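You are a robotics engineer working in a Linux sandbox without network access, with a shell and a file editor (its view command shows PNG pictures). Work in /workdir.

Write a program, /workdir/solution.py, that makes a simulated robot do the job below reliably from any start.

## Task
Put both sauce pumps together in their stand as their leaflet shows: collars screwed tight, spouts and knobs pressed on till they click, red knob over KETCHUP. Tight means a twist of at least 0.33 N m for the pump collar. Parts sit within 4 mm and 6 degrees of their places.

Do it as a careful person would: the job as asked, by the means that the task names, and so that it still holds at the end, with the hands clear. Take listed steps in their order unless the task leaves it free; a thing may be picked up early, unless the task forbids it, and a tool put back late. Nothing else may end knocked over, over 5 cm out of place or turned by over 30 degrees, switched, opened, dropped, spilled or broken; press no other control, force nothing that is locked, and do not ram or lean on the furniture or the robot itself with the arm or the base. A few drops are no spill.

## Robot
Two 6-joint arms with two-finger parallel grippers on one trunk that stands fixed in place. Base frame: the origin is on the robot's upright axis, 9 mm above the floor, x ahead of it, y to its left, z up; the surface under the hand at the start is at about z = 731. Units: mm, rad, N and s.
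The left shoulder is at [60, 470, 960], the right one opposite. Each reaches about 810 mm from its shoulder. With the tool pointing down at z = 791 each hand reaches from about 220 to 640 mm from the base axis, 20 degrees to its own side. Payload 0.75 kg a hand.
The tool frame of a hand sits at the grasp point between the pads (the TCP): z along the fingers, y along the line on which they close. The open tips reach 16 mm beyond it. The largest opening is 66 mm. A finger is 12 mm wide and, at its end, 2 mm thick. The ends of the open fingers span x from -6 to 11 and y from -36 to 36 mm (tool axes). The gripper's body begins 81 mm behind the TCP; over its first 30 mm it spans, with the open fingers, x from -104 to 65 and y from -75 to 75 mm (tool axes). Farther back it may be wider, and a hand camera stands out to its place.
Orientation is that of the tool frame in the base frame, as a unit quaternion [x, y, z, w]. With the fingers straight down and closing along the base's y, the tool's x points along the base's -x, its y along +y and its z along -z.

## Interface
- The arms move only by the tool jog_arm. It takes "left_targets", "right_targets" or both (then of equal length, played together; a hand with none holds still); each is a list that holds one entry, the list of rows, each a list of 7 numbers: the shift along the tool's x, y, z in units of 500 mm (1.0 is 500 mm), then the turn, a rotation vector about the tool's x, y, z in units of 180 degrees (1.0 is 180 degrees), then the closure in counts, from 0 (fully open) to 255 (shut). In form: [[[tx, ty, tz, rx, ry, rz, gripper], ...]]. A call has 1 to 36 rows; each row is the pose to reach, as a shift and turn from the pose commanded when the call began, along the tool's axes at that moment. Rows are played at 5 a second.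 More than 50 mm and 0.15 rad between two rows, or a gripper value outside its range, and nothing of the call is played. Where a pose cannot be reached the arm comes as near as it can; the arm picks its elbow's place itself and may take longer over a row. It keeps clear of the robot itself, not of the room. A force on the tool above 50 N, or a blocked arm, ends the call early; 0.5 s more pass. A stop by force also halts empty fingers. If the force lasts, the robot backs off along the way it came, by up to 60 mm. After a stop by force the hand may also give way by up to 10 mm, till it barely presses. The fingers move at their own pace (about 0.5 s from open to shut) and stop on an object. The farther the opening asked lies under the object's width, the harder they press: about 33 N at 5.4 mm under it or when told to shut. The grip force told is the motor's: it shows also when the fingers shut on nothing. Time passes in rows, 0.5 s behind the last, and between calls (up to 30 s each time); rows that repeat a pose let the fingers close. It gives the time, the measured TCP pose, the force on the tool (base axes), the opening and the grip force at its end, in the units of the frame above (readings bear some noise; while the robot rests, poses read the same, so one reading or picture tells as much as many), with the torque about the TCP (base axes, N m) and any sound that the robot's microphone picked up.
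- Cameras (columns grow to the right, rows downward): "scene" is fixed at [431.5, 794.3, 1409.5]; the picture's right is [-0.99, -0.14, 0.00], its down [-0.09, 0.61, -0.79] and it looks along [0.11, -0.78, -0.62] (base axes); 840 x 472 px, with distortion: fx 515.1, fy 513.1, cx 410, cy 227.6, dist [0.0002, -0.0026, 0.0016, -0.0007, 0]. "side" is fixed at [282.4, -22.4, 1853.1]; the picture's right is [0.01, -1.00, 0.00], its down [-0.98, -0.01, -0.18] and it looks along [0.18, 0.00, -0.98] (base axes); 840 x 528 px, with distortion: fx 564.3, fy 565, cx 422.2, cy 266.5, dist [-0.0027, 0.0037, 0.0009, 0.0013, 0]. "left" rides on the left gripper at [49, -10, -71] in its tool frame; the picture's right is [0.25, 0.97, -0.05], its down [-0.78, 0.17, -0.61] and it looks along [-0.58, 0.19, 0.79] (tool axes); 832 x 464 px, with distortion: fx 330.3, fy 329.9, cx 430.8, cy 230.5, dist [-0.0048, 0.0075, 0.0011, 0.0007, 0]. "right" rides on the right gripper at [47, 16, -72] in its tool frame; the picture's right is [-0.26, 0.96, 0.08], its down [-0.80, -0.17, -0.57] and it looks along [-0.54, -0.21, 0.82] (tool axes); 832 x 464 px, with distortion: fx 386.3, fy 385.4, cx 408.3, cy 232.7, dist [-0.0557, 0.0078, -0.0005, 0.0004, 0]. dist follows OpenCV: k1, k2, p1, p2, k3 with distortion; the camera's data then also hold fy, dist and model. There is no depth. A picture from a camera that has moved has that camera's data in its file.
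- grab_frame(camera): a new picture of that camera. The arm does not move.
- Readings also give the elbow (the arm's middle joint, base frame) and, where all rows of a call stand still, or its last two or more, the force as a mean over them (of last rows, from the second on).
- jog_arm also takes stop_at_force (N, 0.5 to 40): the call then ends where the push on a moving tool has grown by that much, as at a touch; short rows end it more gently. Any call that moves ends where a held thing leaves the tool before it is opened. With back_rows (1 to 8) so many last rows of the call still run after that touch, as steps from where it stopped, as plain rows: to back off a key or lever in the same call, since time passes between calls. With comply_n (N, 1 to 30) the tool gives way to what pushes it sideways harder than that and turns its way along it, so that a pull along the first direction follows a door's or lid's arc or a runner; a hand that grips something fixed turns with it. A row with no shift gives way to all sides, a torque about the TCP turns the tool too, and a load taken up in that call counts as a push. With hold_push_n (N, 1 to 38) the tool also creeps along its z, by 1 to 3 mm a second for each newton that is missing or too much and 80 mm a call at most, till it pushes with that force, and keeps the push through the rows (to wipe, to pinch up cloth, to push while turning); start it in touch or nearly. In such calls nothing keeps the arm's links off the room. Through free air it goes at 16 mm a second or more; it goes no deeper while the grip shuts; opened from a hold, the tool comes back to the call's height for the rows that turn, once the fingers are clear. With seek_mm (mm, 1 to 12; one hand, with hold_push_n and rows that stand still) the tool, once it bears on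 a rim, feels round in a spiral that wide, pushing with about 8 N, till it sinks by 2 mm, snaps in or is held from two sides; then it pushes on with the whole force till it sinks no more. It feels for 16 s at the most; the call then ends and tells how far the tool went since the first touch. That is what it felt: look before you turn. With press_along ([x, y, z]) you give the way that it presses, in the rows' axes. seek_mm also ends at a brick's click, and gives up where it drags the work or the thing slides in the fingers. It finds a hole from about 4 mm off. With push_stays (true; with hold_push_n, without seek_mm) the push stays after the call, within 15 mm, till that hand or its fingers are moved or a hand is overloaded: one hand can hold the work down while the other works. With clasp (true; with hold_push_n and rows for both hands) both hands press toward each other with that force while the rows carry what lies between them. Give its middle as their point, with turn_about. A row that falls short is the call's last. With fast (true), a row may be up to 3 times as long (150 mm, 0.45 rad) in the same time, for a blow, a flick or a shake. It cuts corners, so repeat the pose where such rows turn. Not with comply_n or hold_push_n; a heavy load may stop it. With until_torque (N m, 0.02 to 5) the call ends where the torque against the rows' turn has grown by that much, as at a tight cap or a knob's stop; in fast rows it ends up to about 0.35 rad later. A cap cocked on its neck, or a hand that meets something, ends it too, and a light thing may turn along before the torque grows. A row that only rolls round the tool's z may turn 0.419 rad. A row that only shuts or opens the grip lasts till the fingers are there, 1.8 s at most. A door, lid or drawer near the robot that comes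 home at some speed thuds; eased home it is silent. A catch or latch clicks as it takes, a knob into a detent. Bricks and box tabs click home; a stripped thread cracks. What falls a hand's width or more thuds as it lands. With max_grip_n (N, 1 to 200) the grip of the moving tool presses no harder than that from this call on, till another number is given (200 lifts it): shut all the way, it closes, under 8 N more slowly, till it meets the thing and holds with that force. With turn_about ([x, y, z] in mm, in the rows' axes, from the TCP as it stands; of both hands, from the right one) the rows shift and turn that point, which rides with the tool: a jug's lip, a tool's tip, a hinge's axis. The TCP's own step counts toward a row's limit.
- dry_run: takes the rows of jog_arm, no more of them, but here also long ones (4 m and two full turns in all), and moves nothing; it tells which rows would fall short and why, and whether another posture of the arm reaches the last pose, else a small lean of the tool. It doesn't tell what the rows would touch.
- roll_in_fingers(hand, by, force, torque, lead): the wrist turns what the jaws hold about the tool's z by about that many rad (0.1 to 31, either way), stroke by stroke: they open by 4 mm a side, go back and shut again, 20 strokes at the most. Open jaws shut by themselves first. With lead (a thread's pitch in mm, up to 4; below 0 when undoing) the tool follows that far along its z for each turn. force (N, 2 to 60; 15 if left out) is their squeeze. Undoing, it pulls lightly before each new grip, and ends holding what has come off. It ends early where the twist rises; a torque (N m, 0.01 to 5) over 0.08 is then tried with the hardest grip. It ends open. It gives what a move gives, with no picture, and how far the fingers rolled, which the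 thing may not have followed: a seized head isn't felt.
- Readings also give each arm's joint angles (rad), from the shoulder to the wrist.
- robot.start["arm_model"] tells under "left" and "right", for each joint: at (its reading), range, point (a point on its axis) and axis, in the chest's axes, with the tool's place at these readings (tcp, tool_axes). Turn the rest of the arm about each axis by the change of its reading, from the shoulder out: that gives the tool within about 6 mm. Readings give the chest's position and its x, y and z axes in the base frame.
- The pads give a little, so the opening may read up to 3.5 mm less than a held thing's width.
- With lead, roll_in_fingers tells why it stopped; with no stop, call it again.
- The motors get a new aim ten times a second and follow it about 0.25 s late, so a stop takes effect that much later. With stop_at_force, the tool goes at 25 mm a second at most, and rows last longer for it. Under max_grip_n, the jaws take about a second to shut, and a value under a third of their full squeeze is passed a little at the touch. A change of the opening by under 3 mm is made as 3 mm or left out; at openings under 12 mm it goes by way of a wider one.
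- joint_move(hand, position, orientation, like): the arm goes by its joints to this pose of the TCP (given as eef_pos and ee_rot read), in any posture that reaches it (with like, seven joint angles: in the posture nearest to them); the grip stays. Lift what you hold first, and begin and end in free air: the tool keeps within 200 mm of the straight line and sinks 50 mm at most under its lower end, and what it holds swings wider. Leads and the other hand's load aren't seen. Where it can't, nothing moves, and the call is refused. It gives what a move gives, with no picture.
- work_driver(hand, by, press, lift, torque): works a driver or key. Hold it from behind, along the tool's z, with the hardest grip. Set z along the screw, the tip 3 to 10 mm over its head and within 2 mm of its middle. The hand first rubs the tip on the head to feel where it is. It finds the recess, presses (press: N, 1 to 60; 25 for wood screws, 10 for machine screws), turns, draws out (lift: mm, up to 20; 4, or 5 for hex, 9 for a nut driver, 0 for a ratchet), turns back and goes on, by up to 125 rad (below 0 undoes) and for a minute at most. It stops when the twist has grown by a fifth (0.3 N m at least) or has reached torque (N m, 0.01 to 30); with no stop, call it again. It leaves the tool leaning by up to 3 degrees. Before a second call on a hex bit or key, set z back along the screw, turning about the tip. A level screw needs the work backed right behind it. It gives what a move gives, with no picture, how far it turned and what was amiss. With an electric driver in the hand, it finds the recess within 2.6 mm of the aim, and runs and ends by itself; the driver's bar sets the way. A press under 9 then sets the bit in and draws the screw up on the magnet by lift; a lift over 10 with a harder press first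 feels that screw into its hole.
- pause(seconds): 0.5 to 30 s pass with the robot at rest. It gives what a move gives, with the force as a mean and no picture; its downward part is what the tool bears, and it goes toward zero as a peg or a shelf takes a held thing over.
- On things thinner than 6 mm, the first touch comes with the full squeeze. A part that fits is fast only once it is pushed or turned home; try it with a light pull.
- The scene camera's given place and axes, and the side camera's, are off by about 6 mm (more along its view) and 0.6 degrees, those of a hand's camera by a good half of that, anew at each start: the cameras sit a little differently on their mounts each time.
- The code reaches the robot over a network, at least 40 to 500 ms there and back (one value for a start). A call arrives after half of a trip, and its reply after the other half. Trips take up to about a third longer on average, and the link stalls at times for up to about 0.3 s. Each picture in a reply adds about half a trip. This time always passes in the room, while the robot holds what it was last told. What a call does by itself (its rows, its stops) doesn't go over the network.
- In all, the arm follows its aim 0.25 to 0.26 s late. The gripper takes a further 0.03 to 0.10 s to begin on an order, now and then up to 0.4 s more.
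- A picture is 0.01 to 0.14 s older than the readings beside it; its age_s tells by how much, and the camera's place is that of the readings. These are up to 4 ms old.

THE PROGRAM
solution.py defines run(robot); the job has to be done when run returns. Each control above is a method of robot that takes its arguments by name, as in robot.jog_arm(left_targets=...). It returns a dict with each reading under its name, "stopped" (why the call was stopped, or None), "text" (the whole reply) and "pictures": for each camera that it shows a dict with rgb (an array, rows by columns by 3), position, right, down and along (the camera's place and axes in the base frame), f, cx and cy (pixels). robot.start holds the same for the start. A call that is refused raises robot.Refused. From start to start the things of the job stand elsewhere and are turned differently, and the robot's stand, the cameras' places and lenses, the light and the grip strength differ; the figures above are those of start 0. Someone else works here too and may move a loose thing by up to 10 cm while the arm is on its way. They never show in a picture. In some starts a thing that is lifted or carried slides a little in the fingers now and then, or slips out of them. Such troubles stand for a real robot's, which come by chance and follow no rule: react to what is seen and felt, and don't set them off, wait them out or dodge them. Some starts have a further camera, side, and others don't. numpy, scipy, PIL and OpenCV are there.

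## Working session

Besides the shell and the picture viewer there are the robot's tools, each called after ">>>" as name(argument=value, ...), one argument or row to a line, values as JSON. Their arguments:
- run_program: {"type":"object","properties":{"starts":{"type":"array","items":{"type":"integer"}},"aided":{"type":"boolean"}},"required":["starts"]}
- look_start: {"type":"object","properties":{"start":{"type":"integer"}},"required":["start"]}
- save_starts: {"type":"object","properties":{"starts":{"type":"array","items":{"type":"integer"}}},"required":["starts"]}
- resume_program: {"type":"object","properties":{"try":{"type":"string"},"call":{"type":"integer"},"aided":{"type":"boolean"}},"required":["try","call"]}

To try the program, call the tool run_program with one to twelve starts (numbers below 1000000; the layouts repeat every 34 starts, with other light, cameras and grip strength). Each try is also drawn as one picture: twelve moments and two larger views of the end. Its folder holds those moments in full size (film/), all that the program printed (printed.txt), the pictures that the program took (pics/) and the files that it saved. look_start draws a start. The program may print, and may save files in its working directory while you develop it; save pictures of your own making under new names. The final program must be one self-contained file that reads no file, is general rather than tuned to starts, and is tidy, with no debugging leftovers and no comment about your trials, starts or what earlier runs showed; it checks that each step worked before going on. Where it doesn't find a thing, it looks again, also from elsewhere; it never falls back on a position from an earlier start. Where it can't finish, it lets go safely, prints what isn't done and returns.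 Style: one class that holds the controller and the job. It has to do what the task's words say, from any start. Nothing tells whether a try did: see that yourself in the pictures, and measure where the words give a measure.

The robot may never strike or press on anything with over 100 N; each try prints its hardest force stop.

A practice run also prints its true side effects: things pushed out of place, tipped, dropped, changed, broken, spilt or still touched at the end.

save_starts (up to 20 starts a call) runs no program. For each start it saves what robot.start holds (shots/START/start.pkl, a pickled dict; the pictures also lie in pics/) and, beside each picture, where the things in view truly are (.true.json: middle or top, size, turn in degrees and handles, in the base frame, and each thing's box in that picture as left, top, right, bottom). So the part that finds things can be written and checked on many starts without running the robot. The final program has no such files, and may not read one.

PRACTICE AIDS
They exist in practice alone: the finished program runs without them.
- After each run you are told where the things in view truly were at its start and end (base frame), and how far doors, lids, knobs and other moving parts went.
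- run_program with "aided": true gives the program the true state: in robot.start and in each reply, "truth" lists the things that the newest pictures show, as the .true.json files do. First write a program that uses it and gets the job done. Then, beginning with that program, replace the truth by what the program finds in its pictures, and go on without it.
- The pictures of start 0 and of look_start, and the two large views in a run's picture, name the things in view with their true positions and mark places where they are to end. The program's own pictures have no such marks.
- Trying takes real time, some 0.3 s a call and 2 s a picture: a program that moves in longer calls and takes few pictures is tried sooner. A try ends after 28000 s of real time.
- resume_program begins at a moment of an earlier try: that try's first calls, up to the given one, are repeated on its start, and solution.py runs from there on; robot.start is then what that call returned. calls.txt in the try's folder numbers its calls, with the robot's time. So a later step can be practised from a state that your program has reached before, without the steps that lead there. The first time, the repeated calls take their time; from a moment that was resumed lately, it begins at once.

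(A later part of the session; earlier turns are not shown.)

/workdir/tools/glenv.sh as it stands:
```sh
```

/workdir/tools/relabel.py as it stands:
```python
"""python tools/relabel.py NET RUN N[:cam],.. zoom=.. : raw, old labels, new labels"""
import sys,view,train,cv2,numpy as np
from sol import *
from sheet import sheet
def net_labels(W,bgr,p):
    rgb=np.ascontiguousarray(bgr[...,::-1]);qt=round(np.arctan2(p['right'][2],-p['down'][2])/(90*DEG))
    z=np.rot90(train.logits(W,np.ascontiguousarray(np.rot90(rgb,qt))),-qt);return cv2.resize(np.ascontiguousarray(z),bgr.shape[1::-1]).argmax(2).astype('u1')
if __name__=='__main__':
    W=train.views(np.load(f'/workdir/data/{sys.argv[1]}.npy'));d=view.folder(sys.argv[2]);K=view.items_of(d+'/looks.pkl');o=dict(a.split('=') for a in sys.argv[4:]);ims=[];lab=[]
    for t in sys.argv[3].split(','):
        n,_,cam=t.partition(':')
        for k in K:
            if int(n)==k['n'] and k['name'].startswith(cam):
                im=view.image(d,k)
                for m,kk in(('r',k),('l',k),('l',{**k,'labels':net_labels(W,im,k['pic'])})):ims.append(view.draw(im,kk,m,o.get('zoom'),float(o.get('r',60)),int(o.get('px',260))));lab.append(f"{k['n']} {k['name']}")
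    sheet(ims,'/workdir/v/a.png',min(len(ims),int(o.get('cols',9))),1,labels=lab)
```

```bash
cd /workdir && cat code/h_job.py
```

```text
    # ---------------------------------------------------------------------------------------------- finding

    def find_stand(self, pictures):
        """Places the stand by the pictures, then each camera by the stand."""
        tops = []
        for picture in pictures.values():
            view, C = develop(self.net, picture), camera_pose(picture)
            rays = rays_through(view, *np.nonzero((view.labels == L.rim) | (view.labels == L.well))) @ C[:3, :3].T
            points = C[:3, 3] + rays * (830 - C[2, 3]) / rays[:, 2:]
            tops.append(points[self.random.random(len(rays)) < (norm(points - C[:3, 3]) / view.focal / 2) ** 2])
        tops = np.concatenate(tops)
        tops = tops[norm(tops[:, :2]) < 900]
        if len(tops) < 50:
            return False
        self.mat.T = pose(at=np.median(tops, 0) - 80 * Z)
        self.loosen(self.mat, (.03, .03, 5, 20, 20, 10))
        return any([self.take_in({name: pictures[name]}) for name in sorted(pictures, reverse=True)])

    def look_from(self, arms, point, rise, nearest):
        """Takes a view of a point with the first of some hands that can get one."""
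        for arm in arms:
            if self.watch(arm, point, rise=rise, nearest=nearest):
                return self.look(arm.hand)

    def look_round(self, arm):
        """Takes views of a hand's side of the table, and behind the stand once it is known what stands in the way."""
        for x, y, z in ((-170, 70, 30), (10, 190, 30), (-160, 300, 30), (-20, 380, 30), (85, 50, 8))[:4 + self.surveyed]:
            self.look_from([arm], apply(self.mat.T, (x, y * SIDE[arm.hand], z)), 35 + z, 160 + 4 * z)

    def survey(self):
        """Finds the stand and all the parts."""
        if not self.find_stand(self.pictures(*self.cameras)):
            for arm in self.arms:
                self.drive(arm, joint_line([self.angles(arm), self.angles(arm) - [0, .1, 0, 0, .1, 0]]))
            raise RuntimeError("the stand is not to be seen")
        for arm in self.arms:
            self.look_round(arm)
        for kind in sorted(KINDS.values(), key=lambda kind: -kind.shape.radius):
            for _ in kind.bays:
                self.find(self.add_part(kind, np.zeros(6)), self.views)
        self.ketchup = max((1, -1), key=lambda side: self.redness(self.stand, L.ketchup, side))
        self.surveyed = True
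        return True

    def seek(self, part):
        """Looks for a part round its last place, all over the table and closely at each hint; tells whether it plainly shows."""
        def by_distance(T):
            return sorted(self.arms, key=lambda arm: norm(self.in_world(self.mat, T)[:3, 3] - arm.shoulder))

        def fit_near(T, distance):
            (near, far), point = by_distance(T), apply(self.in_world(self.mat, T), part.kind.shape.middle)
            self.look_from([near, far], point, 65, distance)
            if self.find(part, self.views[-1:]):
                point = apply(self.pose_of(part), part.kind.shape.middle)
                self.look_from([far, near], point, 40, 160 + part.kind.shape.radius)
                self.find(part, self.views[-2:])
            return part.fit

        was, part.known, part.doubted, self.views = part.T, False, False, []
        self.look(*(name for name in self.cameras if name not in HANDS))
        if fit_near(was, 300) > PLAIN:
            return True
        for arm in [None] + by_distance(was):
            if arm:
                self.look_round(arm)
            if self.find(part, self.views) > PLAIN:
                return True
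            part.known = False
            hints = [poses[0] for poses in self.guesses(part.kind, self.views) if len(poses)]
            if any(fit_near(T, 160 + 1.3 * part.kind.shape.radius) for T in hints[:2]):
                return part.fit > PLAIN
        return self.find(part, self.views) > PLAIN

    # --------------------------------------------------------------------------------------------- handling

    def approach(self, arm, part, holds, number):
        """Brings the fingers round a part for one of its grips, by what the hand's camera sees; gives the tool's pose."""
        kind, grip, opening = part.kind, self.grips_of(holds)[number], holds.openings[[number]]
        planned = self.holds(arm, part, self.pose_of(part)[None], grip[None], opening, 35)[1][0, 0]
        arm.opening, arm.release, arm.grasp = opening[0] * self.scale, opening, holds.widths[number] * self.scale
        self.make_room(arm, self.reach(arm, planned[None], np.zeros(6))[0])
        self.travel(arm, self.reach(arm, backed(planned, 45), np.zeros(6))[0])
        for back in (16, 0):
            if part.bay is None:
                self.lay(part, 1 + back / 8)
            else:
                self.stir(part)
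            part.known = self.inspect(part, arm.hand) or part.bay is not None
            tool = nearest_like(kind, self.pose_of(part), planned @ inverse(grip), self.scale) @ grip
            if not part.known or span(tool, planned, 50) > 9:
                raise RuntimeError(f"the {kind.name} has moved")
            free = np.isfinite(self.crowding(tool[None], opening, self.obstacles(part), lenient=True)[0])
            if not (free and self.close_in(arm, backed(tool, back), 1.3 + back / 12)):
                raise RuntimeError(f"the way to the {kind.name} is blocked")
        return tool

    def pick(self, arm, part, number):
        """Takes a part with one of its grips and lifts it."""
        tool = self.approach(arm, part, part.kind.holds, number)
        slip = gap(np.eye(4), inverse(self.pose_of(arm.tool)) @ tool) * [0, 1, 0, 1, 0, 1]
        self.open_to(arm, 0)
        arm.held, arm.tries, part.parent = part, 0, arm.tool
        part.T = nudged(np.eye(4), slip) @ inverse(self.grips_of(part.kind.holds)[number])
        self.loosen(part, (1.3, 4, 1.3, 1.3, .6, 1.3))
        self.check_grip(arm)
        self.glide(arm, shifted(tool, 35 * Z))
        self.get_clear(arm, -3)
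        self.check_held(arm, arm.hand)

    def grips_well(self, arm):
        return max(arm.grasp - 5, .6) < arm.width < arm.grasp + 3

    def check_grip(self, arm):
        if not self.grips_well(arm):
            raise RuntimeError(f"the {arm.held.kind.name} is not in the grip")

    def check_held(self, arm, *cameras):
        self.check_grip(arm)
        was = inverse(arm.held.T)
        if not self.inspect(arm.held, *cameras) or norm((inverse(arm.held.T) - was)[:3, 3]) > 15:
            raise RuntimeError(f"the {arm.held.kind.name} has slid in the grip")

    def withdraw(self, arm):
        """Opens the hand and draws it back."""
        arm.held, arm.squeeze = None, FULL_SQUEEZE
        self.open_to(arm, max(arm.release[0] * self.scale, arm.width + 4))
        self.glide(arm, backed(self.pose_of(arm.tool), 42))

    def get_clear(self, arm, wanted):
        """Draws a hand back, or straight up if it holds a part, until it has the room that is wanted."""
        here = self.pose_of(arm.tool)
        ways = np.array([shifted(here, by * Z) if arm.held else backed(here, by / 2) for by in range(0, 101, 20)])
        room = self.room(ways, self.load(arm), self.obstacles(), 8).min(0).clip(None, wanted)
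        best = (room - 99 * (self.reach(arm, ways)[1] < -.05)).argmax()
        if best:
            self.glide(arm, ways[best])

    def carry(self, arm, places, height):
        """Takes the held part to so many mm over the best of some places; gives its pose there and the arm's postures."""
        part = arm.held
        costs, tools = self.holds(arm, part, places, inverse(part.T)[None], arm.release, height, lenient=True)
        if not np.isfinite(costs.min()):
            raise RuntimeError(f"the {part.kind.name} sits badly in the hand")
        may_roll = (places[:, 2, 2] < .9) & (part.kind.turns == ROUND)
        tool = tools[(costs[:, 0] + 10 * may_roll).argmin(), 0]
        postures = self.reach(arm, shifted(tool, np.outer([height, height / 2, 0], Z)), np.zeros(6))[0]
        self.make_room(arm, postures)
        self.travel(arm, postures[0])
        self.blur(part, SLIDING)
        self.check_grip(arm)
        return tool @ part.T, postures

    def set_down(self, arm, spots):
        """Lays the held part down on the best of some spots."""
        part, kind = arm.held, arm.held.kind
        spot = self.carry(arm, spots, 26)[0]
        if kind.name == "spout" and spot[2, 2] > .9:
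            holder = self.landmarks[4 if self.in_frame(self.mat, spot)[1, 3] > 0 else 9]
            self.lower_in(arm, Record(kind=kind, bay=0, host=holder, T=self.in_frame(self.mat, spot)))
        else:
            self.inspect(part, arm.hand)
            self.close_in(arm, nearest_like(kind, spot, self.pose_of(part), self.scale) @ inverse(part.T), 2, 6)
        self.hang(part, self.mat, (3, 3, 3, 2, 2, 2))
        self.withdraw(arm)
        part.known = self.inspect(part, arm.hand) and arm.tries < 3
        self.lay(part, 1)

    def recover(self):
        """After trouble, lets go of what the hands do not hold well and draws them out of tight places."""
        self.troubled = True
        for arm in self.arms:
            part, here = arm.held, self.pose_of(arm.tool)
            if part and not self.grips_well(arm):
                if arm.width > 1.2 and here[2, 3] > self.mat.T[2, 3] + 25 and self.inspect(part, arm.hand):
                    arm.grasp = arm.width
                else:
                    self.hang(part, self.mat, np.zeros(6))
                    part.T, part.known, arm.held = shifted(part.T, -part.T[2, 3] * Z), False, None
            if arm.opening == 0 and not arm.held:
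                self.withdraw(arm)
            else:
                self.get_clear(arm, 8)

    # ------------------------------------------------------------------------------------------- assembling

    def berth(self, kind, bay):
        """Where a kind of part belongs in a bay: the part that takes it, and its pose there."""
        return Record(kind=kind, bay=bay, host=self.seated.get((kind.host, bay), self.stand), T=pose(at=kind.seat * [1, bay, 1]))

    def over(self, berth, height=0):
        """The pose of a part on its way in, so many mm over its berth.

        High up, a collar goes by the top of the plunger. The grate leans, to leave room for a finger at the stand's wall.
        """
        kind, aside = berth.kind, np.zeros(3)
        T = self.in_world(berth.host, shifted(berth.T, kind.mouth * Z))
        T = pose(aligning(T[:3, 2], self.mat.T[:3, 2]) @ T[:3, :3], T[:3, 3])
        if kind.name == "collar":
            top = self.in_world(self.seated["plunger", berth.bay], pose(at=73 * Z))
            aside = (inverse(T) @ top)[:3, 3] * [1, 1, 0] * np.interp(height, [24, 34], [0, 1])
        T = T @ pose(at=aside + (height - kind.mouth) * self.scale * Z)
        return T @ swung(np.eye(4), about(Y, -20 * DEG), -21.5 * self.scale * X) if kind.name == "grate" else T

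    def stir(self, frame):
        """Allows for the play of a seated part and of those that it sits in."""
        while frame is not self.mat:
            rocking = .1 * (frame.parent is not self.mat)
            self.blur(frame, (rocking, rocking, .5, .5, .5, rocking))
            frame = frame.parent

    def onlookers(self, arm, point, postures, rise=30):
        """The cameras for an arm's work at a point: its own, and the other hand's if that can be brought to bear."""
        watched = norm(point - arm.other.shoulder) < 900 and self.watch(arm.other, point, postures, rise)
        return [arm.hand, arm.other.hand] if watched else [arm.hand]

    def lower_in(self, arm, berth):
        """Lines the held part up over a berth and lowers it in, a push fit only into the mouth; gives the cameras used.

        A single camera judges distance poorly, so further attempts then aim nearer to it and farther from it.
        """
        part, kind, tight = arm.held, berth.kind, berth.bay and berth.kind.force

        def goal(height):
            return nearest_like(kind, shifted(self.over(berth, height), aside), planned @ part.T, self.scale)

        def tool_at(height):
            return goal(height) @ inverse(part.T)

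        def miss(height):
            return gap(self.pose_of(part), goal(height))[3:]

        def has_entered(height):
            self.blur(part, SLIDING)
            self.check_held(arm, *cameras)
            return apply(self.pose_of(part) - goal(height), kind.shape.V[kind.shape.V[:, 2] < 2])[:, 2].max() < 3.3

        def coax(height):
            self.wiggle(arm, shifted(self.pose_of(arm.tool), miss(height).clip(-5, 5)))
            if tight and miss(height)[2] < -1.5:
                self.press(arm, shifted(self.pose_of(arm.tool), miss(height)), kind.force)

        def enter(mouth, attempt):
            sight = unit((self.pose_of(part) - self.pose_of(self.cameras[arm.hand]))[:3, 3] * [1, 1, 0])
            aside[:] = sight * (0, -4, 4)[attempt] * (len(cameras) == 1)
            for _ in range(3):
                self.close_in(arm, tool_at(mouth + 4), 1)
                held_up = miss(mouth + 4)[2] < -8
                self.check_held(arm, *cameras)
                if held_up and miss(mouth + 4)[2] < -8:
                    raise RuntimeError(f"something lies in the way of the {kind.name}")
                if norm(miss(mouth + 4)[:2]) < 1.2:
                    break
            height = max(mouth - 7, kind.drop)
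            self.glide(arm, tool_at(height), 3)
            if miss(height)[2] > -3.5 and (kind.name == "ball" or mouth < 11 and attempt or has_entered(height)):
                return True
            coax(height)
            return has_entered(height)

        def sink(height):
            for wiggles in range(3):
                if wiggles:
                    self.wiggle(arm, tool_at(height + max(-miss(height)[2] - 5, 0)))
                if self.close_in(arm, tool_at(height), 2, 7):
                    break
            if norm(miss(height)[:2]) > 5:
                raise RuntimeError(f"the {kind.name} is pushed aside")

        place, postures = self.carry(arm, self.over(berth, kind.drop)[None], kind.mouth - kind.drop + 14)
        planned, aside = place @ inverse(part.T), np.zeros(3)
        cameras = self.onlookers(arm, self.over(berth, kind.mouth)[:3, 3], postures, 30 if berth.bay else 55)
        self.stir(berth.host)
        self.check_held(arm, *cameras)
        for mouth in (kind.mouth - 23, 22.3) if kind.name == "collar" else (kind.mouth,):
            if not any(enter(mouth, attempt) for attempt in range(3)):
                raise RuntimeError(f"the {kind.name} does not go in")
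        if not tight:
            for height in [mouth - 20] * (mouth - kind.drop > 40) + [kind.drop]:
                sink(height)
        return cameras

    def insert(self, arm, berth):
        """Puts the held part in; a push fit is pressed at least hard enough to stay."""
        part, kind = arm.held, berth.kind
        part.clicks = self.clicks
        cameras = self.lower_in(arm, berth)
< truncated lines 287-365 >
...[2, 3]

        clicks, force = self.clicks, 3
        while self.clicks == clicks and height() > 0 and force <= most:
            was = height()
            self.glide(arm, shifted(home, (was - 3) * Z), 3, -force * Z)
            force += 4 * (was - height() < 2)
        self.glide(arm, shifted(home, height() * Z), push=0 * Z)

    def push_home(self, part):
        """Presses a push fit that has been put in: a plunger down on its spring, the others until they click."""
        kind, pushes = part.kind, part.kind.pushes
        costs = [self.holds(arm, part, self.pose_of(part)[None], self.grips_of(pushes), pushes.openings, 35)[0][0]
                 + pushes.costs for arm in self.arms]
        if not np.isfinite(np.min(costs)):
            raise RuntimeError(f"the {kind.name} cannot be reached")
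        hand, number = np.unravel_index(np.argmin(costs), np.shape(costs))
        arm = self.arms[hand]
        tool, cameras = self.approach(arm, part, pushes, number), [arm.hand]
        if kind.name == "spout":
            cameras = self.onlookers(arm, self.pose_of(part)[:3, 3] + 30 * Z, self.reach(arm, np.array([tool, backed(tool, 42)]))[0])
        self.open_to(arm, 0)
        tool = self.point_ahead(arm, part, cameras)
        self.press(arm, shifted(tool, (kind.seat[2] - part.T[2, 3] - 8) * Z), 43)
        self.set_upright(arm, part, cameras)
        self.withdraw(arm)
        self.loosen(part, (2, 2, 2, .7, .7, 3))
        self.check_seat(part, *cameras)

    def widest_swing(self, collar):
        """The arm, the grip and the first and last azimuth of the widest swing round a collar's axis."""
        axis, found = pose(at=self.over(self.berth(collar.kind, collar.bay), 4)[:3, 3]), []
        for arm, (tips, *_) in itertools.product(self.arms, grips((0, 0, 15), 0, tilts=range(20, 91, 5), beyond=10, play=0)):
            grip = stretched(tips, self.scale) @ pose(at=-TIPS)
            azimuths = np.arctan2(*(axis[:3, 3] - arm.shoulder)[1::-1]) + np.arange(70, -71, -4) * DEG
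            tools = axis @ pose(about(Z, azimuths)) @ grip
            q, margin = self.reach(arm, tools, BENT)
            room = self.room(shifted(tools, -4 * Z), hand_balls(58 * self.scale), self.obstacles(collar), 9).min(0)
            ends = np.flatnonzero(np.diff(np.r_[False, (margin > .02) & (q[:, 4] > .27) & (room > 2), False]))
            found += [(b - a + q[a:b, 4].min(), Record(arm=arm, grip=grip, first=azimuths[a], last=azimuths[b - 1]))
                      for a, b in ends.reshape(-1, 2) if b - a > 4]
        if not found:
            raise RuntimeError("the collar cannot be reached")
        return max(found, key=lambda swing: swing[0])[1]

    def screw(self, collar):
        """Turns a collar down, stroke by stroke, until it is tight.

        It is run down with so light a grip that the fingers slide at the thread's end, before the stand would turn along.
        When it resists or sinks no more, the full grip turns it by small steps and the twist is read after each.
        """
        swing, pivot = self.widest_swing(collar), self.pose_of(collar)[:3, 3]
        arm, first, last = swing.arm, swing.first, swing.last

        def tool_at(azimuth):
            return pose(about(Z, azimuth), pivot) @ swing.grip

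        def height():
            return collar.T[2, 3] - collar.kind.seat[2]

        def sweep(start, end, squeeze=0):
            arm.opening, arm.squeeze = 0 if squeeze else 58 * self.scale, squeeze or FULL_SQUEEZE
            self.drive(arm, self.trace(arm, tool_at(start + (end - start) * eased(abs(end - start) / .115))),
                       -2 * Z if squeeze else None)
            self.robot.say("sweep", round((end - start) / DEG), squeeze, arm.moment[2], arm.force, arm.width, gap(tool_at(end), self.pose_of(arm.tool))[2:] / ([DEG] + [1] * 3))
            return arm.moment[2]

        def wrench(start):
            twists = []
            while len(twists) < (8 if max(twists, default=0) > .22 else 3) and max(twists, default=0) < VERY_TIGHT:
                twists.append(sweep(start, start - 2.5 * DEG, FULL_SQUEEZE))
                start -= 2.5 * DEG
            return start, max(twists) > TIGHT

        arm.opening, arm.release = 58 * self.scale, np.array([58])
        middle = np.clip(np.arctan2(*(pivot - arm.shoulder)[1::-1]), last + 15 * DEG, first - 10 * DEG)
        self.make_room(arm, self.reach(arm, tool_at(np.linspace(first, last, 5)), BENT)[0])
        self.travel(arm, self.reach(arm, backed(tool_at(middle), 30), BENT)[0])
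        self.look(arm.hand)
        pivot, azimuth, turned, heights, stalled, tight = self.pose_of(collar)[:3, 3], middle, 0, {}, False, False
        self.close_in(arm, tool_at(middle), 1.3)
        while turned < 10 * np.pi and not tight:
            heights[turned] = height()
            if height() < 2.2:
                first, last = min(first, middle + 36 * DEG), max(last, middle - 30 * DEG)
            sweep(azimuth, first)
            twist, azimuth, turned = sweep(first, last, 24 if stalled else 12), last, turned + first - last
            strain = twist + norm(gap(tool_at(last), self.pose_of(arm.tool))[3:5]) / 30
            self.stir(collar.parent)
            self.loosen(collar, (1, 1, 0, .5, .5, 1.2))
            self.look(arm.hand)
            pivot[2] = self.pose_of(collar)[2, 3]
            stalled = any(turned - then > 2.5 and was - height() < .45 for then, was in heights.items())
            self.robot.say("collar", round(turned / 2 / np.pi, 2), collar.T[:3, 3] - collar.kind.seat, self.pose_of(collar)[:3, 3] - pivot, collar.fit, "stand", self.stand.T[:2, 3], round(heading(self.stand.T) / DEG, 1))
            if height() < 3 and (stalled or strain > .17 + .06 * height()):
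                sweep(last, middle + 10 * DEG)
                azimuth, tight = wrench(middle + 10 * DEG)
        self.withdraw(arm)
        self.loosen(self.stand, (0, 0, 2, 3, 3, 0), .5)
        self.loosen(collar, (1.5, 1.5, 0, .7, .7, 2))
        self.check_seat(collar, arm.hand)
        collar.home = tight and height() < 3

    def choose(self, berth):
        """The loose part for a berth: one that already lies on it, else the one on its side, or the knob in its colour.

        A ball or spring that was lost right over the barrel and shows nowhere has fallen in.
        """
        def distance(part):
            return norm((self.pose_of(part) - self.over(berth))[:2, 3])

        def merit(part):
            if berth.kind.name == "knob":
                return (part.red if part.known else .3) * berth.bay * self.ketchup
            return part.known, distance(part) < 50, part.T[1, 3] * berth.bay

        parts = self.loose(berth.kind.name)
        for part in parts:
            if not part.known:
                may_be_in = berth.kind.name in HIDDEN and distance(part) < 12
                if not self.seek(part) and may_be_in:
                    part.T, part.known = self.in_frame(self.mat, self.over(berth)), True
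        part = max(parts, key=merit)
        if not part.known or any(other.picks and not other.known for other in parts):
            raise RuntimeError(f"the {berth.kind.name} is not to be seen")
        return part

    def neighbour(self, part, poses, within):
        """The other loose part that comes nearest to a part at some poses, if within so many mm."""
        others = [other for other in self.parts[1:] if other.parent is self.mat and other.known and other is not part
                  and other.misses < 2]
        gaps = [self.clearance(part, poses, [(other.shape, self.pose_of(other), self.scale)], within) for other in others]
        return others[np.argmin(gaps)] if min(gaps, default=within) < within else None

    def in_the_way(self, part, berth):
        return self.neighbour(part, np.array([self.over(berth, height) for height in (0, berth.kind.mouth)]), 8)

    def hindrance(self, part, goals, cost):
        """A loose part, if any, without which it costs far less to take a part to one of some poses."""
        other = self.neighbour(part, np.r_[self.pose_of(part)[None], goals[:1]], 70)
        if not other:
            return None
        other.known = False
        found = other if self.plan(part, goals, 6).cost < min(cost - 15, 60) else self.hindrance(part, goals, cost)
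        other.known = True
        return found

    def take(self, part, goals):
        """Picks a part up with the grip that suits its way to one of some poses, or else what hinders that."""
        part.picks, part.misses = part.picks + 1, part.misses + 1
        plan, tipped = self.plan(part, goals, 2 + 2 * part.picks), None
        other = plan.cost > 30 and self.hindrance(part, goals, plan.cost)
        if other:
            return self.take(other, self.spots(other))
        if not np.isfinite(plan.cost) and part.T[2, 2] < .6:
            tipped = self.spots(part, tipped=True)
            plan = self.plan(part, tipped, 99)
        if not np.isfinite(plan.cost):
            part.known = False
            raise RuntimeError(f"the {part.kind.name} cannot be reached")
        plan.arm.spots = tipped if plan.spot is None else plan.spot[None]
        widths = part.kind.holds.widths
        part.shunned += (part.misses > 1) * 3 * ((widths == widths[plan.grip]) + self.random.random(len(widths)))
        self.pick(plan.arm, part, plan.grip)
        part.misses, part.shunned = 0, 0

    def fetch(self, berth):
        """Picks up the part for a berth, unless it turns out to lie there; first, what lies in the way."""
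        part, kind = self.choose(berth), berth.kind
        T, part.clicks, self.wanted = self.pose_in(berth, part), self.clicks, part
        if T is not None:
            part.home = kind.proud < 3
            return self.seat(part, berth, T)
        for other in self.parts[1:]:
            if self.troubled and other.doubted and other.bay is None and other is not part:
                self.seek(other)
        self.troubled = False
        other = self.in_the_way(part, berth) or part.misses > 2 and self.neighbour(part, self.pose_of(part)[None], 35)
        return self.take(other, self.spots(other)) if other else self.take(part, self.over(berth, kind.drop)[None])

    def loose(self, name):
        return [part for part in self.parts if part.shape == name and part.bay is None]

    def free_ball(self):
        """One step toward getting a ball out from behind the stand, where no hand reaches; tells whether none is there.

        It is nudged along with the foot of a barrel, which can be done only until the lids are on.
        """
        arm = max(self.arms, key=lambda arm: bool(arm.held))
        for part in self.loose("ball") + self.loose("barrel"):
            if not part.known:
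                self.seek(part)
        ball = next((ball for ball in self.loose("ball") if ball.known and ball.T[0, 3] > 55 and abs(ball.T[1, 3]) < 128), None)
        if arm.held and (not ball or arm.held.shape != "barrel" or arm.spots is not None or arm.tries > 2):
            arm.tries += 1
            return self.set_down(arm, self.spots(arm.held) if arm.spots is None or arm.tries > 2 else arm.spots)
        if not ball:
            return True
        way = unit((np.array([85, np.copysign(170, ball.T[1, 3]), 0]) - ball.T[:3, 3]) * [1, 1, 0])
        start, end = (self.in_world(self.mat, pose(at=np.maximum(ball.T[:3, 3] + by * way, (78, -999, 5.5)))) for by in (-32, 5))
        if not arm.held:
            return self.take(min(self.loose("barrel"), key=lambda part: (part.misses, norm(part.T[:3, 3] - ball.T[:3, 3]))), start[None])
        arm.tries += 1
        place, postures = self.carry(arm, start[None], 45)
        cameras = self.onlookers(arm, self.pose_of(ball)[:3, 3] + 8 * Z, postures, 40)
        self.check_held(arm, *cameras)
        tool = nearest_like(arm.held.kind, place, self.pose_of(arm.held)) @ inverse(arm.held.T)
        self.close_in(arm, tool, 1.5, 7)
        self.glide(arm, shifted(tool, (end - start)[:3, 3]), 2.5)
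        self.glide(arm, shifted(tool, 45 * Z))
        arm.tries = 0
        self.look(*self.cameras)
        self.find(ball, self.views[-len(self.cameras):])
        return False

    def advance(self, berth):
        """One step toward having a part home in a berth, from the state that things are in; tells whether it is home."""
        kind, key = berth.kind, (berth.kind.name, berth.bay)
        part, place = self.seated.get(key), self.over(berth, kind.mouth)[:3, 3]
        arm = min(self.arms, key=lambda arm: (not arm.held, norm(place - arm.shoulder)))
        if arm.held:
            arm.tries += 1
            if arm.tries > 2 or arm.held is not self.wanted or self.in_the_way(arm.held, berth):
                self.set_down(arm, self.spots(arm.held))
            elif arm.spots is None:
                self.insert(arm, berth)
            else:
                self.set_down(arm, arm.spots)
        elif not part:
            self.fetch(berth)
        elif kind.name == "collar":
            self.screw(part)
        elif kind.pushes and self.clicks == part.clicks:
            self.push_home(part)
        elif self.watch(arm, place, rise=50):
            self.check_seat(part, arm.hand)
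        return key in self.seated and self.seated[key].home

    def leave(self):
        """Lays down what the hands still hold and takes them clear."""
        for arm in self.arms:
            if arm.held:
                self.set_down(arm, self.spots(arm.held))
            self.park(arm)
        return True

    def persist(self, times, step, *arguments):
        """Repeats a step until it tells that it is done, clearing up after each trouble, unless the same one keeps coming."""
        troubles, met = (RuntimeError, ValueError, self.robot.Refused), []
        for _ in range(times):
            try:
                if step(*arguments):
                    return True
            except troubles as trouble:
                print("Trouble:", str(trouble)[:80])
                with contextlib.suppress(*troubles):
                    self.recover()
                met.append(str(trouble))
                if met.count(met[-1]) > 9:
                    break
        return False

    def steps(self):
        """The kinds of part and their bays, in the leaflet's order."""
        return [(kind, bay) for kind in KINDS.values() for bay in sorted(kind.bays, key=lambda bay: bay * self.mat.T[1, 3])]

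    def put_in(self, kind, bay):
        if kind.name == "lid" and len(self.loose("lid")) == 2:
            self.persist(24, self.free_ball)
        return self.persist(30, self.advance, self.berth(kind, bay))

    def run(self):
        ready = self.persist(4, self.survey)
        left = list(itertools.dropwhile(lambda step: ready and self.put_in(*step), self.steps()))
        if ready and not self.persist(4, self.leave):
            print("The hands could not be taken clear.")
        print("Not done: " + ", ".join(kind.name for kind, _ in left) if left else "Both pumps are put together.")
```

```bash
cd /workdir && sed -n 283,370p code/h_job.py
```

```text
        """Puts the held part in; a push fit is pressed at least hard enough to stay."""
        part, kind = arm.held, berth.kind
        part.clicks = self.clicks
        cameras = self.lower_in(arm, berth)
        way, arm.held = gap(self.pose_of(part), self.over(berth, kind.drop))[3:], None
        self.seat(part, berth, self.in_frame(berth.host, self.pose_of(part)))
        self.loosen(part, (1.5, 1.5, 2, 1, 1, 3))
        tool = self.point_ahead(arm, part, cameras)
        part.T = shifted(berth.T, kind.drop * Z * (kind.proud > 3))
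        self.loosen(part, (2, 2, 3, 1, 1, 3))
        if kind.force:
            self.press(arm, shifted(tool, way), kind.force)
        self.set_upright(arm, part, cameras)
        self.withdraw(arm)
        self.check_seat(part, *cameras)

    def point_ahead(self, arm, part, cameras):
        """Turns a spout that the hand holds in its socket to the front; gives the tool's pose that also sets it upright."""
        tool = self.pose_of(arm.tool)
        for _ in range(3 * (part.kind.name == "spout")):
            self.blur(part, (1.5, 1.5, 4, .3, .3, .5))
            self.inspect(part, *cameras)
            W = self.pose_of(part)
            off = np.mean([heading(self.in_frame(frame, W)) for frame in (part.parent, self.stand)])
            righting = about(Z, -off) @ aligning(W[:3, 2], self.pose_of(part.parent)[:3, 2])
            tool = swung(self.pose_of(arm.tool), righting, apply(W, 7 * Z))
            self.robot.say("point_ahead", round(off / DEG, 1), gap(np.eye(4), part.T)[:2] / DEG, part.fit)
            if abs(off) < 1.5 * DEG:
                break
            self.glide(arm, tool, 2)
            part.T = pose(at=part.T[:3, 3])
        return tool

    def set_upright(self, arm, part, cameras):
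        """Draws the rod of a plunger over the middle of its barrel, while a push keeps the barrel from tipping."""
        tool, aside = self.pose_of(arm.tool), np.zeros(3)
        for _ in range(4 * (part.kind.name == "plunger")):
            self.stir(part.parent)
            self.blur(part, (2, 2, 0, .3, .3, .5))
            self.inspect(part, *cameras)
            lean = (self.pose_of(part) - self.mat.T)[:3, 2]
            self.robot.say("set_upright", lean / DEG, part.fit)
            if norm(lean) < 2 * DEG:
                break
            aside = np.clip(aside - 52 * lean, -8, 8)
            for force in (14, 0):
                self.glide(arm, shifted(tool, aside), 2, -force * Z)

    def seat(self, part, berth, T):
        part.T, part.parent, part.bay, part.known = T, berth.host, berth.bay, True
        self.seated[berth.kind.name, berth.bay] = part

    def pose_in(self, berth, part):
        """The pose of a part in the host of a berth, if it lies there; else None."""
        kind = berth.kind
        T, level = nearest_like(kind, self.in_frame(berth.host, self.pose_of(part)), berth.T), pose(at=min(kind.mouth, 2 * kind.shape.middle[2]) * Z * (not kind.pushes))
        miss = gap(berth.T @ level, T @ level)
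        self.robot.say("pose_in", kind.name, miss / ([DEG] * 3 + [1] * 3), part.fit)
        straight = norm(miss[:2]) < (16 if kind.proud > 3 else 4) * DEG and abs(miss[2]) < (20 if kind.proud > 3 else 6) * DEG
        return T if straight and norm(miss[3:5]) < 4.5 and -6 < miss[5] < kind.proud else None

    def check_seat(self, part, *cameras):
        """Makes sure that a part lies in its berth; what is hidden in the barrel must not show anywhere near."""
        kind, berth = part.kind, self.berth(part.kind, part.bay)
        self.stir(berth.host)
        shows = self.inspect(part, *cameras)
        if kind.name in HIDDEN:
            astray = (self.find(part, self.views[-len(cameras):]) > PLAIN
                      and norm((self.pose_of(part) - self.over(berth, kind.mouth))[:3, 3]) < 150)
            T = self.pose_in(berth, part) if astray else berth.T
        else:
            T = self.pose_in(berth, part) if shows or self.find(part, self.views[-len(cameras):]) else None
        if T is None:
            self.hang(part, self.mat, (2, 2, 2, 1, 1, 1))
            self.seated.pop((kind.name, part.bay)).bay = None
            raise RuntimeError(f"the {kind.name} is not in its place")
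        part.T, part.parent, part.known = T, berth.host, True
        part.home = {"plunger": T[2, 3] - kind.seat[2] < 2, "collar": False}.get(kind.name, not kind.pushes or self.clicks > part.clicks)

    def press(self, arm, home, most):
        """Pushes the tool down to a pose, harder whenever it is held up, until a click is heard or the push is at its most."""
        def height():
            return (self.pose_of(arm.tool) - home)[2, 3]

        clicks, force = self.clicks, 3
        while self.clicks == clicks and height() > 0 and force <= most:
            was = height()
            self.glide(arm, shifted(home, (was - 3) * Z), 3, -force * Z)
```

```bash
cd /workdir && . tools/env.sh && cat tools/clean.py tools/label.py; ls data/real | wc -l; du -sh data/real; ls data/real | sed 's/_.*//' | sort | uniq -c
```

```text
"""python tools/clean.py RUN... : looks.pkl -> clean.pkl (poses checked by the truth or in hindsight)"""
import sys,pickle,view,numpy as np
from sol import *
def mid(f):
    if f[0]=='spout':V=apply(scaled(f[1],f[2]),MESHES[f[0]].V);return (V.min(0)+V.max(0))/2 if 0 else apply(scaled(f[1],f[2]),MESHES[f[0]].middle)
    return apply(scaled(f[1],f[2]),MESHES[f[0]].middle)
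def residuals(k):
    """frame number -> (distance, tilt difference) for parts that the truth lists"""
    P=[f for f in k['frames'] if f[0] in KINDS];pairs=[];lost=set()
    for t in k.get('truth') or []:
        kind=t['name'].split()[-1];fs=[f for f in P if f[0]==kind]
        if kind not in KINDS:continue
        f=min(fs,key=lambda f:norm(mid(f)-t['centre']),default=None)
        if f is None or norm(mid(f)-t['centre'])>35:lost.add(kind)
        else:pairs.append((f,t))
    if len(pairs)<4:return {},lost
    A=np.array([mid(f) for f,t in pairs]);B=np.array([t['centre'] for f,t in pairs]);w=np.ones(len(A));c=A.mean(0)
    J=np.concatenate([np.c_[-skew(a-c),np.eye(3),(a-c)] for a in A])
    for s in(10,5,3,2,2):
        W=np.repeat(w,3);x=np.linalg.solve(J.T@(J*W[:,None])+np.diag([1e4]*3+[1e-3]*3+[1e4]),J.T@(W*(B-A).ravel()));r=B-A-(J@x).reshape(-1,3);w=1/(1+(norm(r)/s)**2)**2
    return {f[4]:(e,0 if f[0]=='ball' else abs(np.degrees(np.arccos(min(abs(f[1][2,2]),1)))-min(t['tilt'],180-t['tilt']))) for (f,t),e in zip(pairs,r)},lost
def root(k):return [f for f in k['frames'] if f[0]=='mat'][0]
if __name__=='__main__':
  for run in sys.argv[1:]:
    d=view.folder(run);K=view.items_of(d+'/looks.pkl');first=next((k for k in K if sum(f[0] in KINDS for f in k['frames'])>10),None)
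    if first is None:continue
    for k in K:
        if not any(f[0] in KINDS for f in k['frames']):
            r0,r1=root(first),root(k);k['frames']+=[(f[0],r1[1]@stretched(inverse(r0[1])@f[1],r1[2]/r0[2]),r1[2],None,f[4],False) for f in first['frames'] if f[0] in KINDS];k['early']=1
    gone=[]
    for k in K:
        far=lambda kind,at:min([norm(mid(f)-at) for f in k['frames'] if f[0]==kind],default=99)>25
        T=[(t['name'].split()[-1],np.array(t['centre'])) for t in k.get('truth') or [] if t['name'].split()[-1] in KINDS]
        gone=[g for g in gone if not any(g[0]==n and norm(g[1]-at)<10 for n,at in T) and sum(n==g[0] for n,_ in T)<len(KINDS[g[0]].bays)]
        gone=[g for g in gone+T if far(*g)];k['spheres']=[(at,MESHES[n].radius+15) for n,at in gone]
    later={};out=[];stat={};last=None
    for k in K[::-1]:
        res,lost=residuals(k);k['doubt']=[];miss=set(lost);R=inverse(root(k)[1]);P=[f for f in k['frames'] if f[0] in KINDS]
        for f in P:
            at=apply(R,mid(f));ok=f[3] is not None and f[3]>.42
            if f[4] in res:ok=norm(res[f[4]][0])<3.3 and res[f[4]][1]<5.5 or f[3] is not None and f[3]>.55
            elif not ok and not f[5]:ok=f[4] in later and norm(later[f[4]]-at)<2.5 or f[3] is None and f[4] not in later
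            if ok and(f[3] is not None or f[4] in res) and not f[5]:later[f[4]]=at
            if not ok:
                k['doubt'].append(f);miss.add(f[0])
                if f[3] is not None:stat[f[0]]=stat.get(f[0],0)+1
        miss|={n for n,kind in KINDS.items() if sum(f[0]==n for f in P)<len(kind.bays)}
        k['missing']=list(miss);k['complete']=not miss;k['quality']=(1,100)
        if k.get('early') or any(f[0] in('lid','jar') and f[3] is not None for f in k['doubt']) or sum(f[3] is not None for f in k['doubt'])>2:continue
        out.append(k)
    out=out[::-1]
    for k in out:k['weight']=1.5/sum(np.exp(-(span(k['C'],j['C'])/15)**2) for j in out if j['name']==k['name'] and abs(j['n']-k['n'])<120)
    out=[k for k in out if k['weight']>.25 or np.random.random()<k['weight']*4]
    for k in out:k['weight']=max(k['weight'],.25)
    pickle.Pickler;f=open(d+'/clean.pkl','wb');[pickle.dump(k,f) for k in out];f.close();print(run,len(out),'of',len(K),'doubts',stat)
"""python tools/label.py NET FOLDER... : looks.pkl -> data/real/*.npy (rgb+label, upright) and *.idx"""
import sys,os,pickle,glob,numpy as np,cv2
sys.path[:0]=['/workdir/tools','/workdir/build']
import gl,train,view
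from sol import *
from sheet import sheet
W=train.views(np.load(f'/workdir/data/{sys.argv[1]}.npy'));os.makedirs('/workdir/data/real',exist_ok=True);rng=np.random.default_rng(0)
def grow(m,r):return cv2.distanceTransform((~m).astype('u1'),cv2.DIST_L2,3)<=r
DARK=[L.pan,L.pan_in,L.collar,L.collar_top,L.collar_in,L.piston,L.well,L.neck_in,L.socket_in,L.bore,L.grate,L.jar_in]
CHROME=[L.tube,L.hub,L.plug,L.rod,L.neck,L.socket,L.ball,L.spring,L.spring_end,L.socket_in,L.piston,L.grate_side]
def make(bgr,k):
    p,C=k['pic'],k['C'];sh=bgr.shape[:2];hand=k['name'] in HANDS;rgb=np.ascontiguousarray(bgr[...,::-1]);qt=round(np.arctan2(p['right'][2],-p['down'][2])/(90*DEG))
    z=np.rot90(train.logits(W,np.ascontiguousarray(np.rot90(rgb,qt))),-qt);z=cv2.resize(np.ascontiguousarray(z),sh[::-1]);net=z.argmax(2)
    items=[(f[0],scaled(f[1],f[2])) for f in k['frames'] if f[0]!='leaflets'];lab=gl.labels(items,C,p,sh);arms=[]
    for h,(T,w,q) in k['tools'].items():
        up,fo,_,_=links(np.array([60.,470*SIDE[h],960]),q)
        if h!=k['name']:arms+=[('palm',T),('forearm',fo),('upper arm',up),('cam',T@pose(at=(55,0,-75)))]
    arm=gl.labels(items+arms,C,p,sh)==L.robot;near=grow(arm,45 if hand else 16)
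    if hand:near[:,:170]|=lab[:,:170]<=L.holder;near[:,-170:]|=lab[:,-170:]<=L.holder
    s=cv2.GaussianBlur(rgb,(0,0),1.2).astype('f');grey=(np.ptp(s,axis=2)<10+.22*s.max(2))&(s.max(2)<135);own=np.take_along_axis(z,lab[...,None].astype(int),2)[...,0];d=z[...,L.robot]-own
    out=lab.copy();green=(s[...,1]>s[...,0]*1.1+2);ground=(lab==L.mat)|(lab==L.holder);dark=np.isin(lab,DARK);body=grow(arm&(lab!=L.robot),45 if hand else 16);free=(lab!=L.robot)&(body|~grow(lab==L.robot,2.5))
    out[free&body&grey&(lab>L.robot)&(net!=lab)&(arm|(d>-3))]=255
    if not k.get('complete'):out[grow(grow(~grow(~(ground&~green),1.5),1.5),3)&(lab<=L.holder)]=255
    out[free&body&ground&~green]=255
    out[free&(near|(lab==0))&grey&~green&(d>np.where(lab==0,0,np.where(dark,4,1)))&(body|~dark)]=L.robot
    out[free&arm&grey&~green&~dark&((lab<=L.holder)|(d>-2))]=L.robot
    out[(lab==0)&grey&((~grow(lab==L.robot,12)&~(arm&(out==L.robot)))|(d>0)&~arm)]=254
    out[~free&(lab>0)&(lab!=L.robot)&grow((out==L.robot)&free,3)]=255
    stand=[f for f in k['frames'] if f[0]=='stand'][0];Cs=inverse(stand[1])@C;yy,xx=np.mgrid[:sh[0],:sh[1]];ray=np.dstack([(xx-p['cx'])/p['f'],(yy-p['cy'])/p['f'],xx*0+1])@Cs[:3,:3].T
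    t=-Cs[2,3]/np.minimum(ray[...,2],-.01);land=Cs[:2,3]+ray[...,:2]*t[...,None];table=(np.abs(land+(70,0))<(220,490)).all(2)
    if k.get('missing'):
        ls=sum((list(np.unique(KINDS[m].shape.labels))+CHROME*(m in('spout','plunger','spring','ball','grate')) for m in k['missing']),[]);out[grow(np.isin(net,ls)&table&~grow(lab>L.robot,3),5 if hand else 3)&(lab<=L.holder)]=255
    for at,rad in k.get('spheres',[]):
        P=apply(inverse(C),at)
        if P[2]>rad:out[(np.hypot(xx-p['cx']-P[0]/P[2]*p['f'],yy-p['cy']-P[1]/P[2]*p['f'])<rad*p['f']*norm(P)/P[2]**2)&(out!=L.robot)]=255
    for f in k.get('doubt',[]):
        P=apply(inverse(C)@scaled(f[1],f[2]),MESHES[f[0]].middle)
        m=gl.labels([(f[0],scaled(f[1],f[2]))],C,p,sh)>0;out[grow(m,min(8*p['f']/max(P[2],50),40))&(out!=L.robot)]=255
    return np.ascontiguousarray(np.rot90(np.dstack([rgb,out]),qt)),np.rot90(net,qt)
def centres(lab,net):
    lab=lab*(lab!=254)
    imp=cv2.LUT(lab,train.IMP);k=np.ones((3,3),'u1');hi=cv2.dilate(lab,k);b=((hi!=cv2.erode(lab,k))&(hi<255))*cv2.dilate(imp,k)**2+((net!=lab)&(lab<255)&((net>3)|(lab>3)))*np.float32(.06)
    w=cv2.GaussianBlur(cv2.resize(b.astype('f'),None,fx=.125,fy=.125,interpolation=cv2.INTER_AREA),(0,0),5).astype(float)+.008;j=rng.choice(w.size,96,p=(w/w.sum()).ravel());return (np.c_[j%w.shape[1],j//w.shape[1]]*8+4).astype('i2'),w.mean()
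if __name__=='__main__':
  for d in sys.argv[2:]:
    K=view.items_of(d+('/clean.pkl' if os.path.exists(d+'/clean.pkl') else '/looks.pkl'));name=os.path.basename(d.rstrip('/'));idx=[]
    for f in glob.glob(f'/workdir/data/real/{name}-*.npy'):os.remove(f)
    for k in K:
        q,due=k['quality']
        if due>30 and q<(.33 if k['n']==0 else .25):continue
        a,net=make(view.image(d,k),k);c,w=centres(np.ascontiguousarray(a[...,3]),net);f=f"/workdir/data/real/{name}-{k['n']}-{k['name']}.npy";np.save(f,a);idx.append((f,c,w*k.get('weight',1)))
    pickle.dump(idx,open(f'/workdir/data/real/{name}.idx','wb'));print(name,len(idx),'of',len(K),end='; ',flush=True)
3860
5.5G	data/real
     69 015
    720 016
     76 017
    372 019
    914 020
    481 021
    620 023
    351 runs
    257 shots
```

```bash
cd /workdir && . tools/env.sh && df -h /workdir /tmp | cat; du -sh runs; tr_ 026_153 0 9999 170 | grep -n "knob" | tail -20; tr_ 026_166 0 9999 170 | grep -n -i "trouble\|set_down\|put_in" | head -60
```

```text
Filesystem      Size  Used Avail Use% Mounted on
/dev/vda        252G   23G   59G  28% /
/dev/vda        252G   23G   59G  28% /
5.8G	runs
1404:928 redness knob#40 33 -> 0.09 
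1405:928 find knob#40 0.30 [373.1 -129.6 758.8] tilt 77.9 yaw -131.4
1409:930 redness knob#40 33 -> 0.06 
1410:930 find knob#40 0.31 [382.3 -124. 745.1] tilt 9.5 yaw -147.1
1411:930 find knob#40 0.00 [373. -129.6 758.8] tilt 77.9 yaw -131.4
1417:933 find knob#40 0.00 [373. -129.6 758.8] tilt 77.9 yaw -131.4 
1434:943 find knob#40 0.00 [373. -129.7 758.8] tilt 77.9 yaw -131.4
1438:945 find knob#40 0.00 [373. -129.7 758.8] tilt 77.9 yaw -131.4
1455:955 find knob#40 0.00 [373. -129.6 758.8] tilt 77.9 yaw -131.4
1459:956 find knob#40 0.00 [373. -129.6 758.8] tilt 77.9 yaw -131.4
1463:958 find knob#40 0.00 [373. -129.6 758.8] tilt 77.9 yaw -131.4
1464:958 find knob#40 0.00 [373. -129.6 758.8] tilt 77.9 yaw -131.4
1466:958 xx choose RuntimeError('the knob is not to be seen')
1468:958 seek knob#40
1474:962 find knob#40 0.00 [373. -129.6 758.8] tilt 77.9 yaw -131.4
1475:962 find knob#40 0.00 [373. -129.6 758.8] tilt 77.9 yaw -131.4
1479:964 find knob#40 0.00 [373. -129.6 758.8] tilt 77.9 yaw -131.4
1483:966 find knob#40 0.00 [373. -129.6 758.8] tilt 77.9 yaw -131.4
1500:976 find knob#40 0.00 [373. -129.7 758.9] tilt 77.9 yaw -131.4
1504:978 find knob#40 0.00 [373. -129.7 758.9] tilt 77.9 yaw -131.4
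62:22 put_in pan 0
104:45 put_in grate 0
130:53 set_down L arr(39, 4, 4)
182:85 put_in jar -1
224:116 put_in jar 1
273:149 put_in lid -1
315:173 put_in lid 1
358:198 put_in barrel -1
410:230 put_in barrel 1
```

```bash
cd /workdir && . tools/env.sh && time python tools/tfind.py 026_153 024_148 026_166 026_149 2>&1 | cut -c1-900
```

```text
026_153 21s mean 0.72 kno:0.00[0,0,15]t0 bal:0.52[-82,325,12]t0
024_148 19s mean 0.70 bal:0.00[-58,396,8]t0 bal:0.00[0,0,8]t0
026_166 18s mean 0.75
026_149 22s mean 0.76 spo:0.50[-115,-393,4]t97
real	1m27.952s
user	1m28.206s
sys	0m0.268s
```

```bash
cd /workdir && . tools/env.sh && python tools/relabel.py n6 026_153 928,930,933,943,945 zoom=387,-117,745 r=40 px=200 cols=9 && echo ok
```

```text
ok
```

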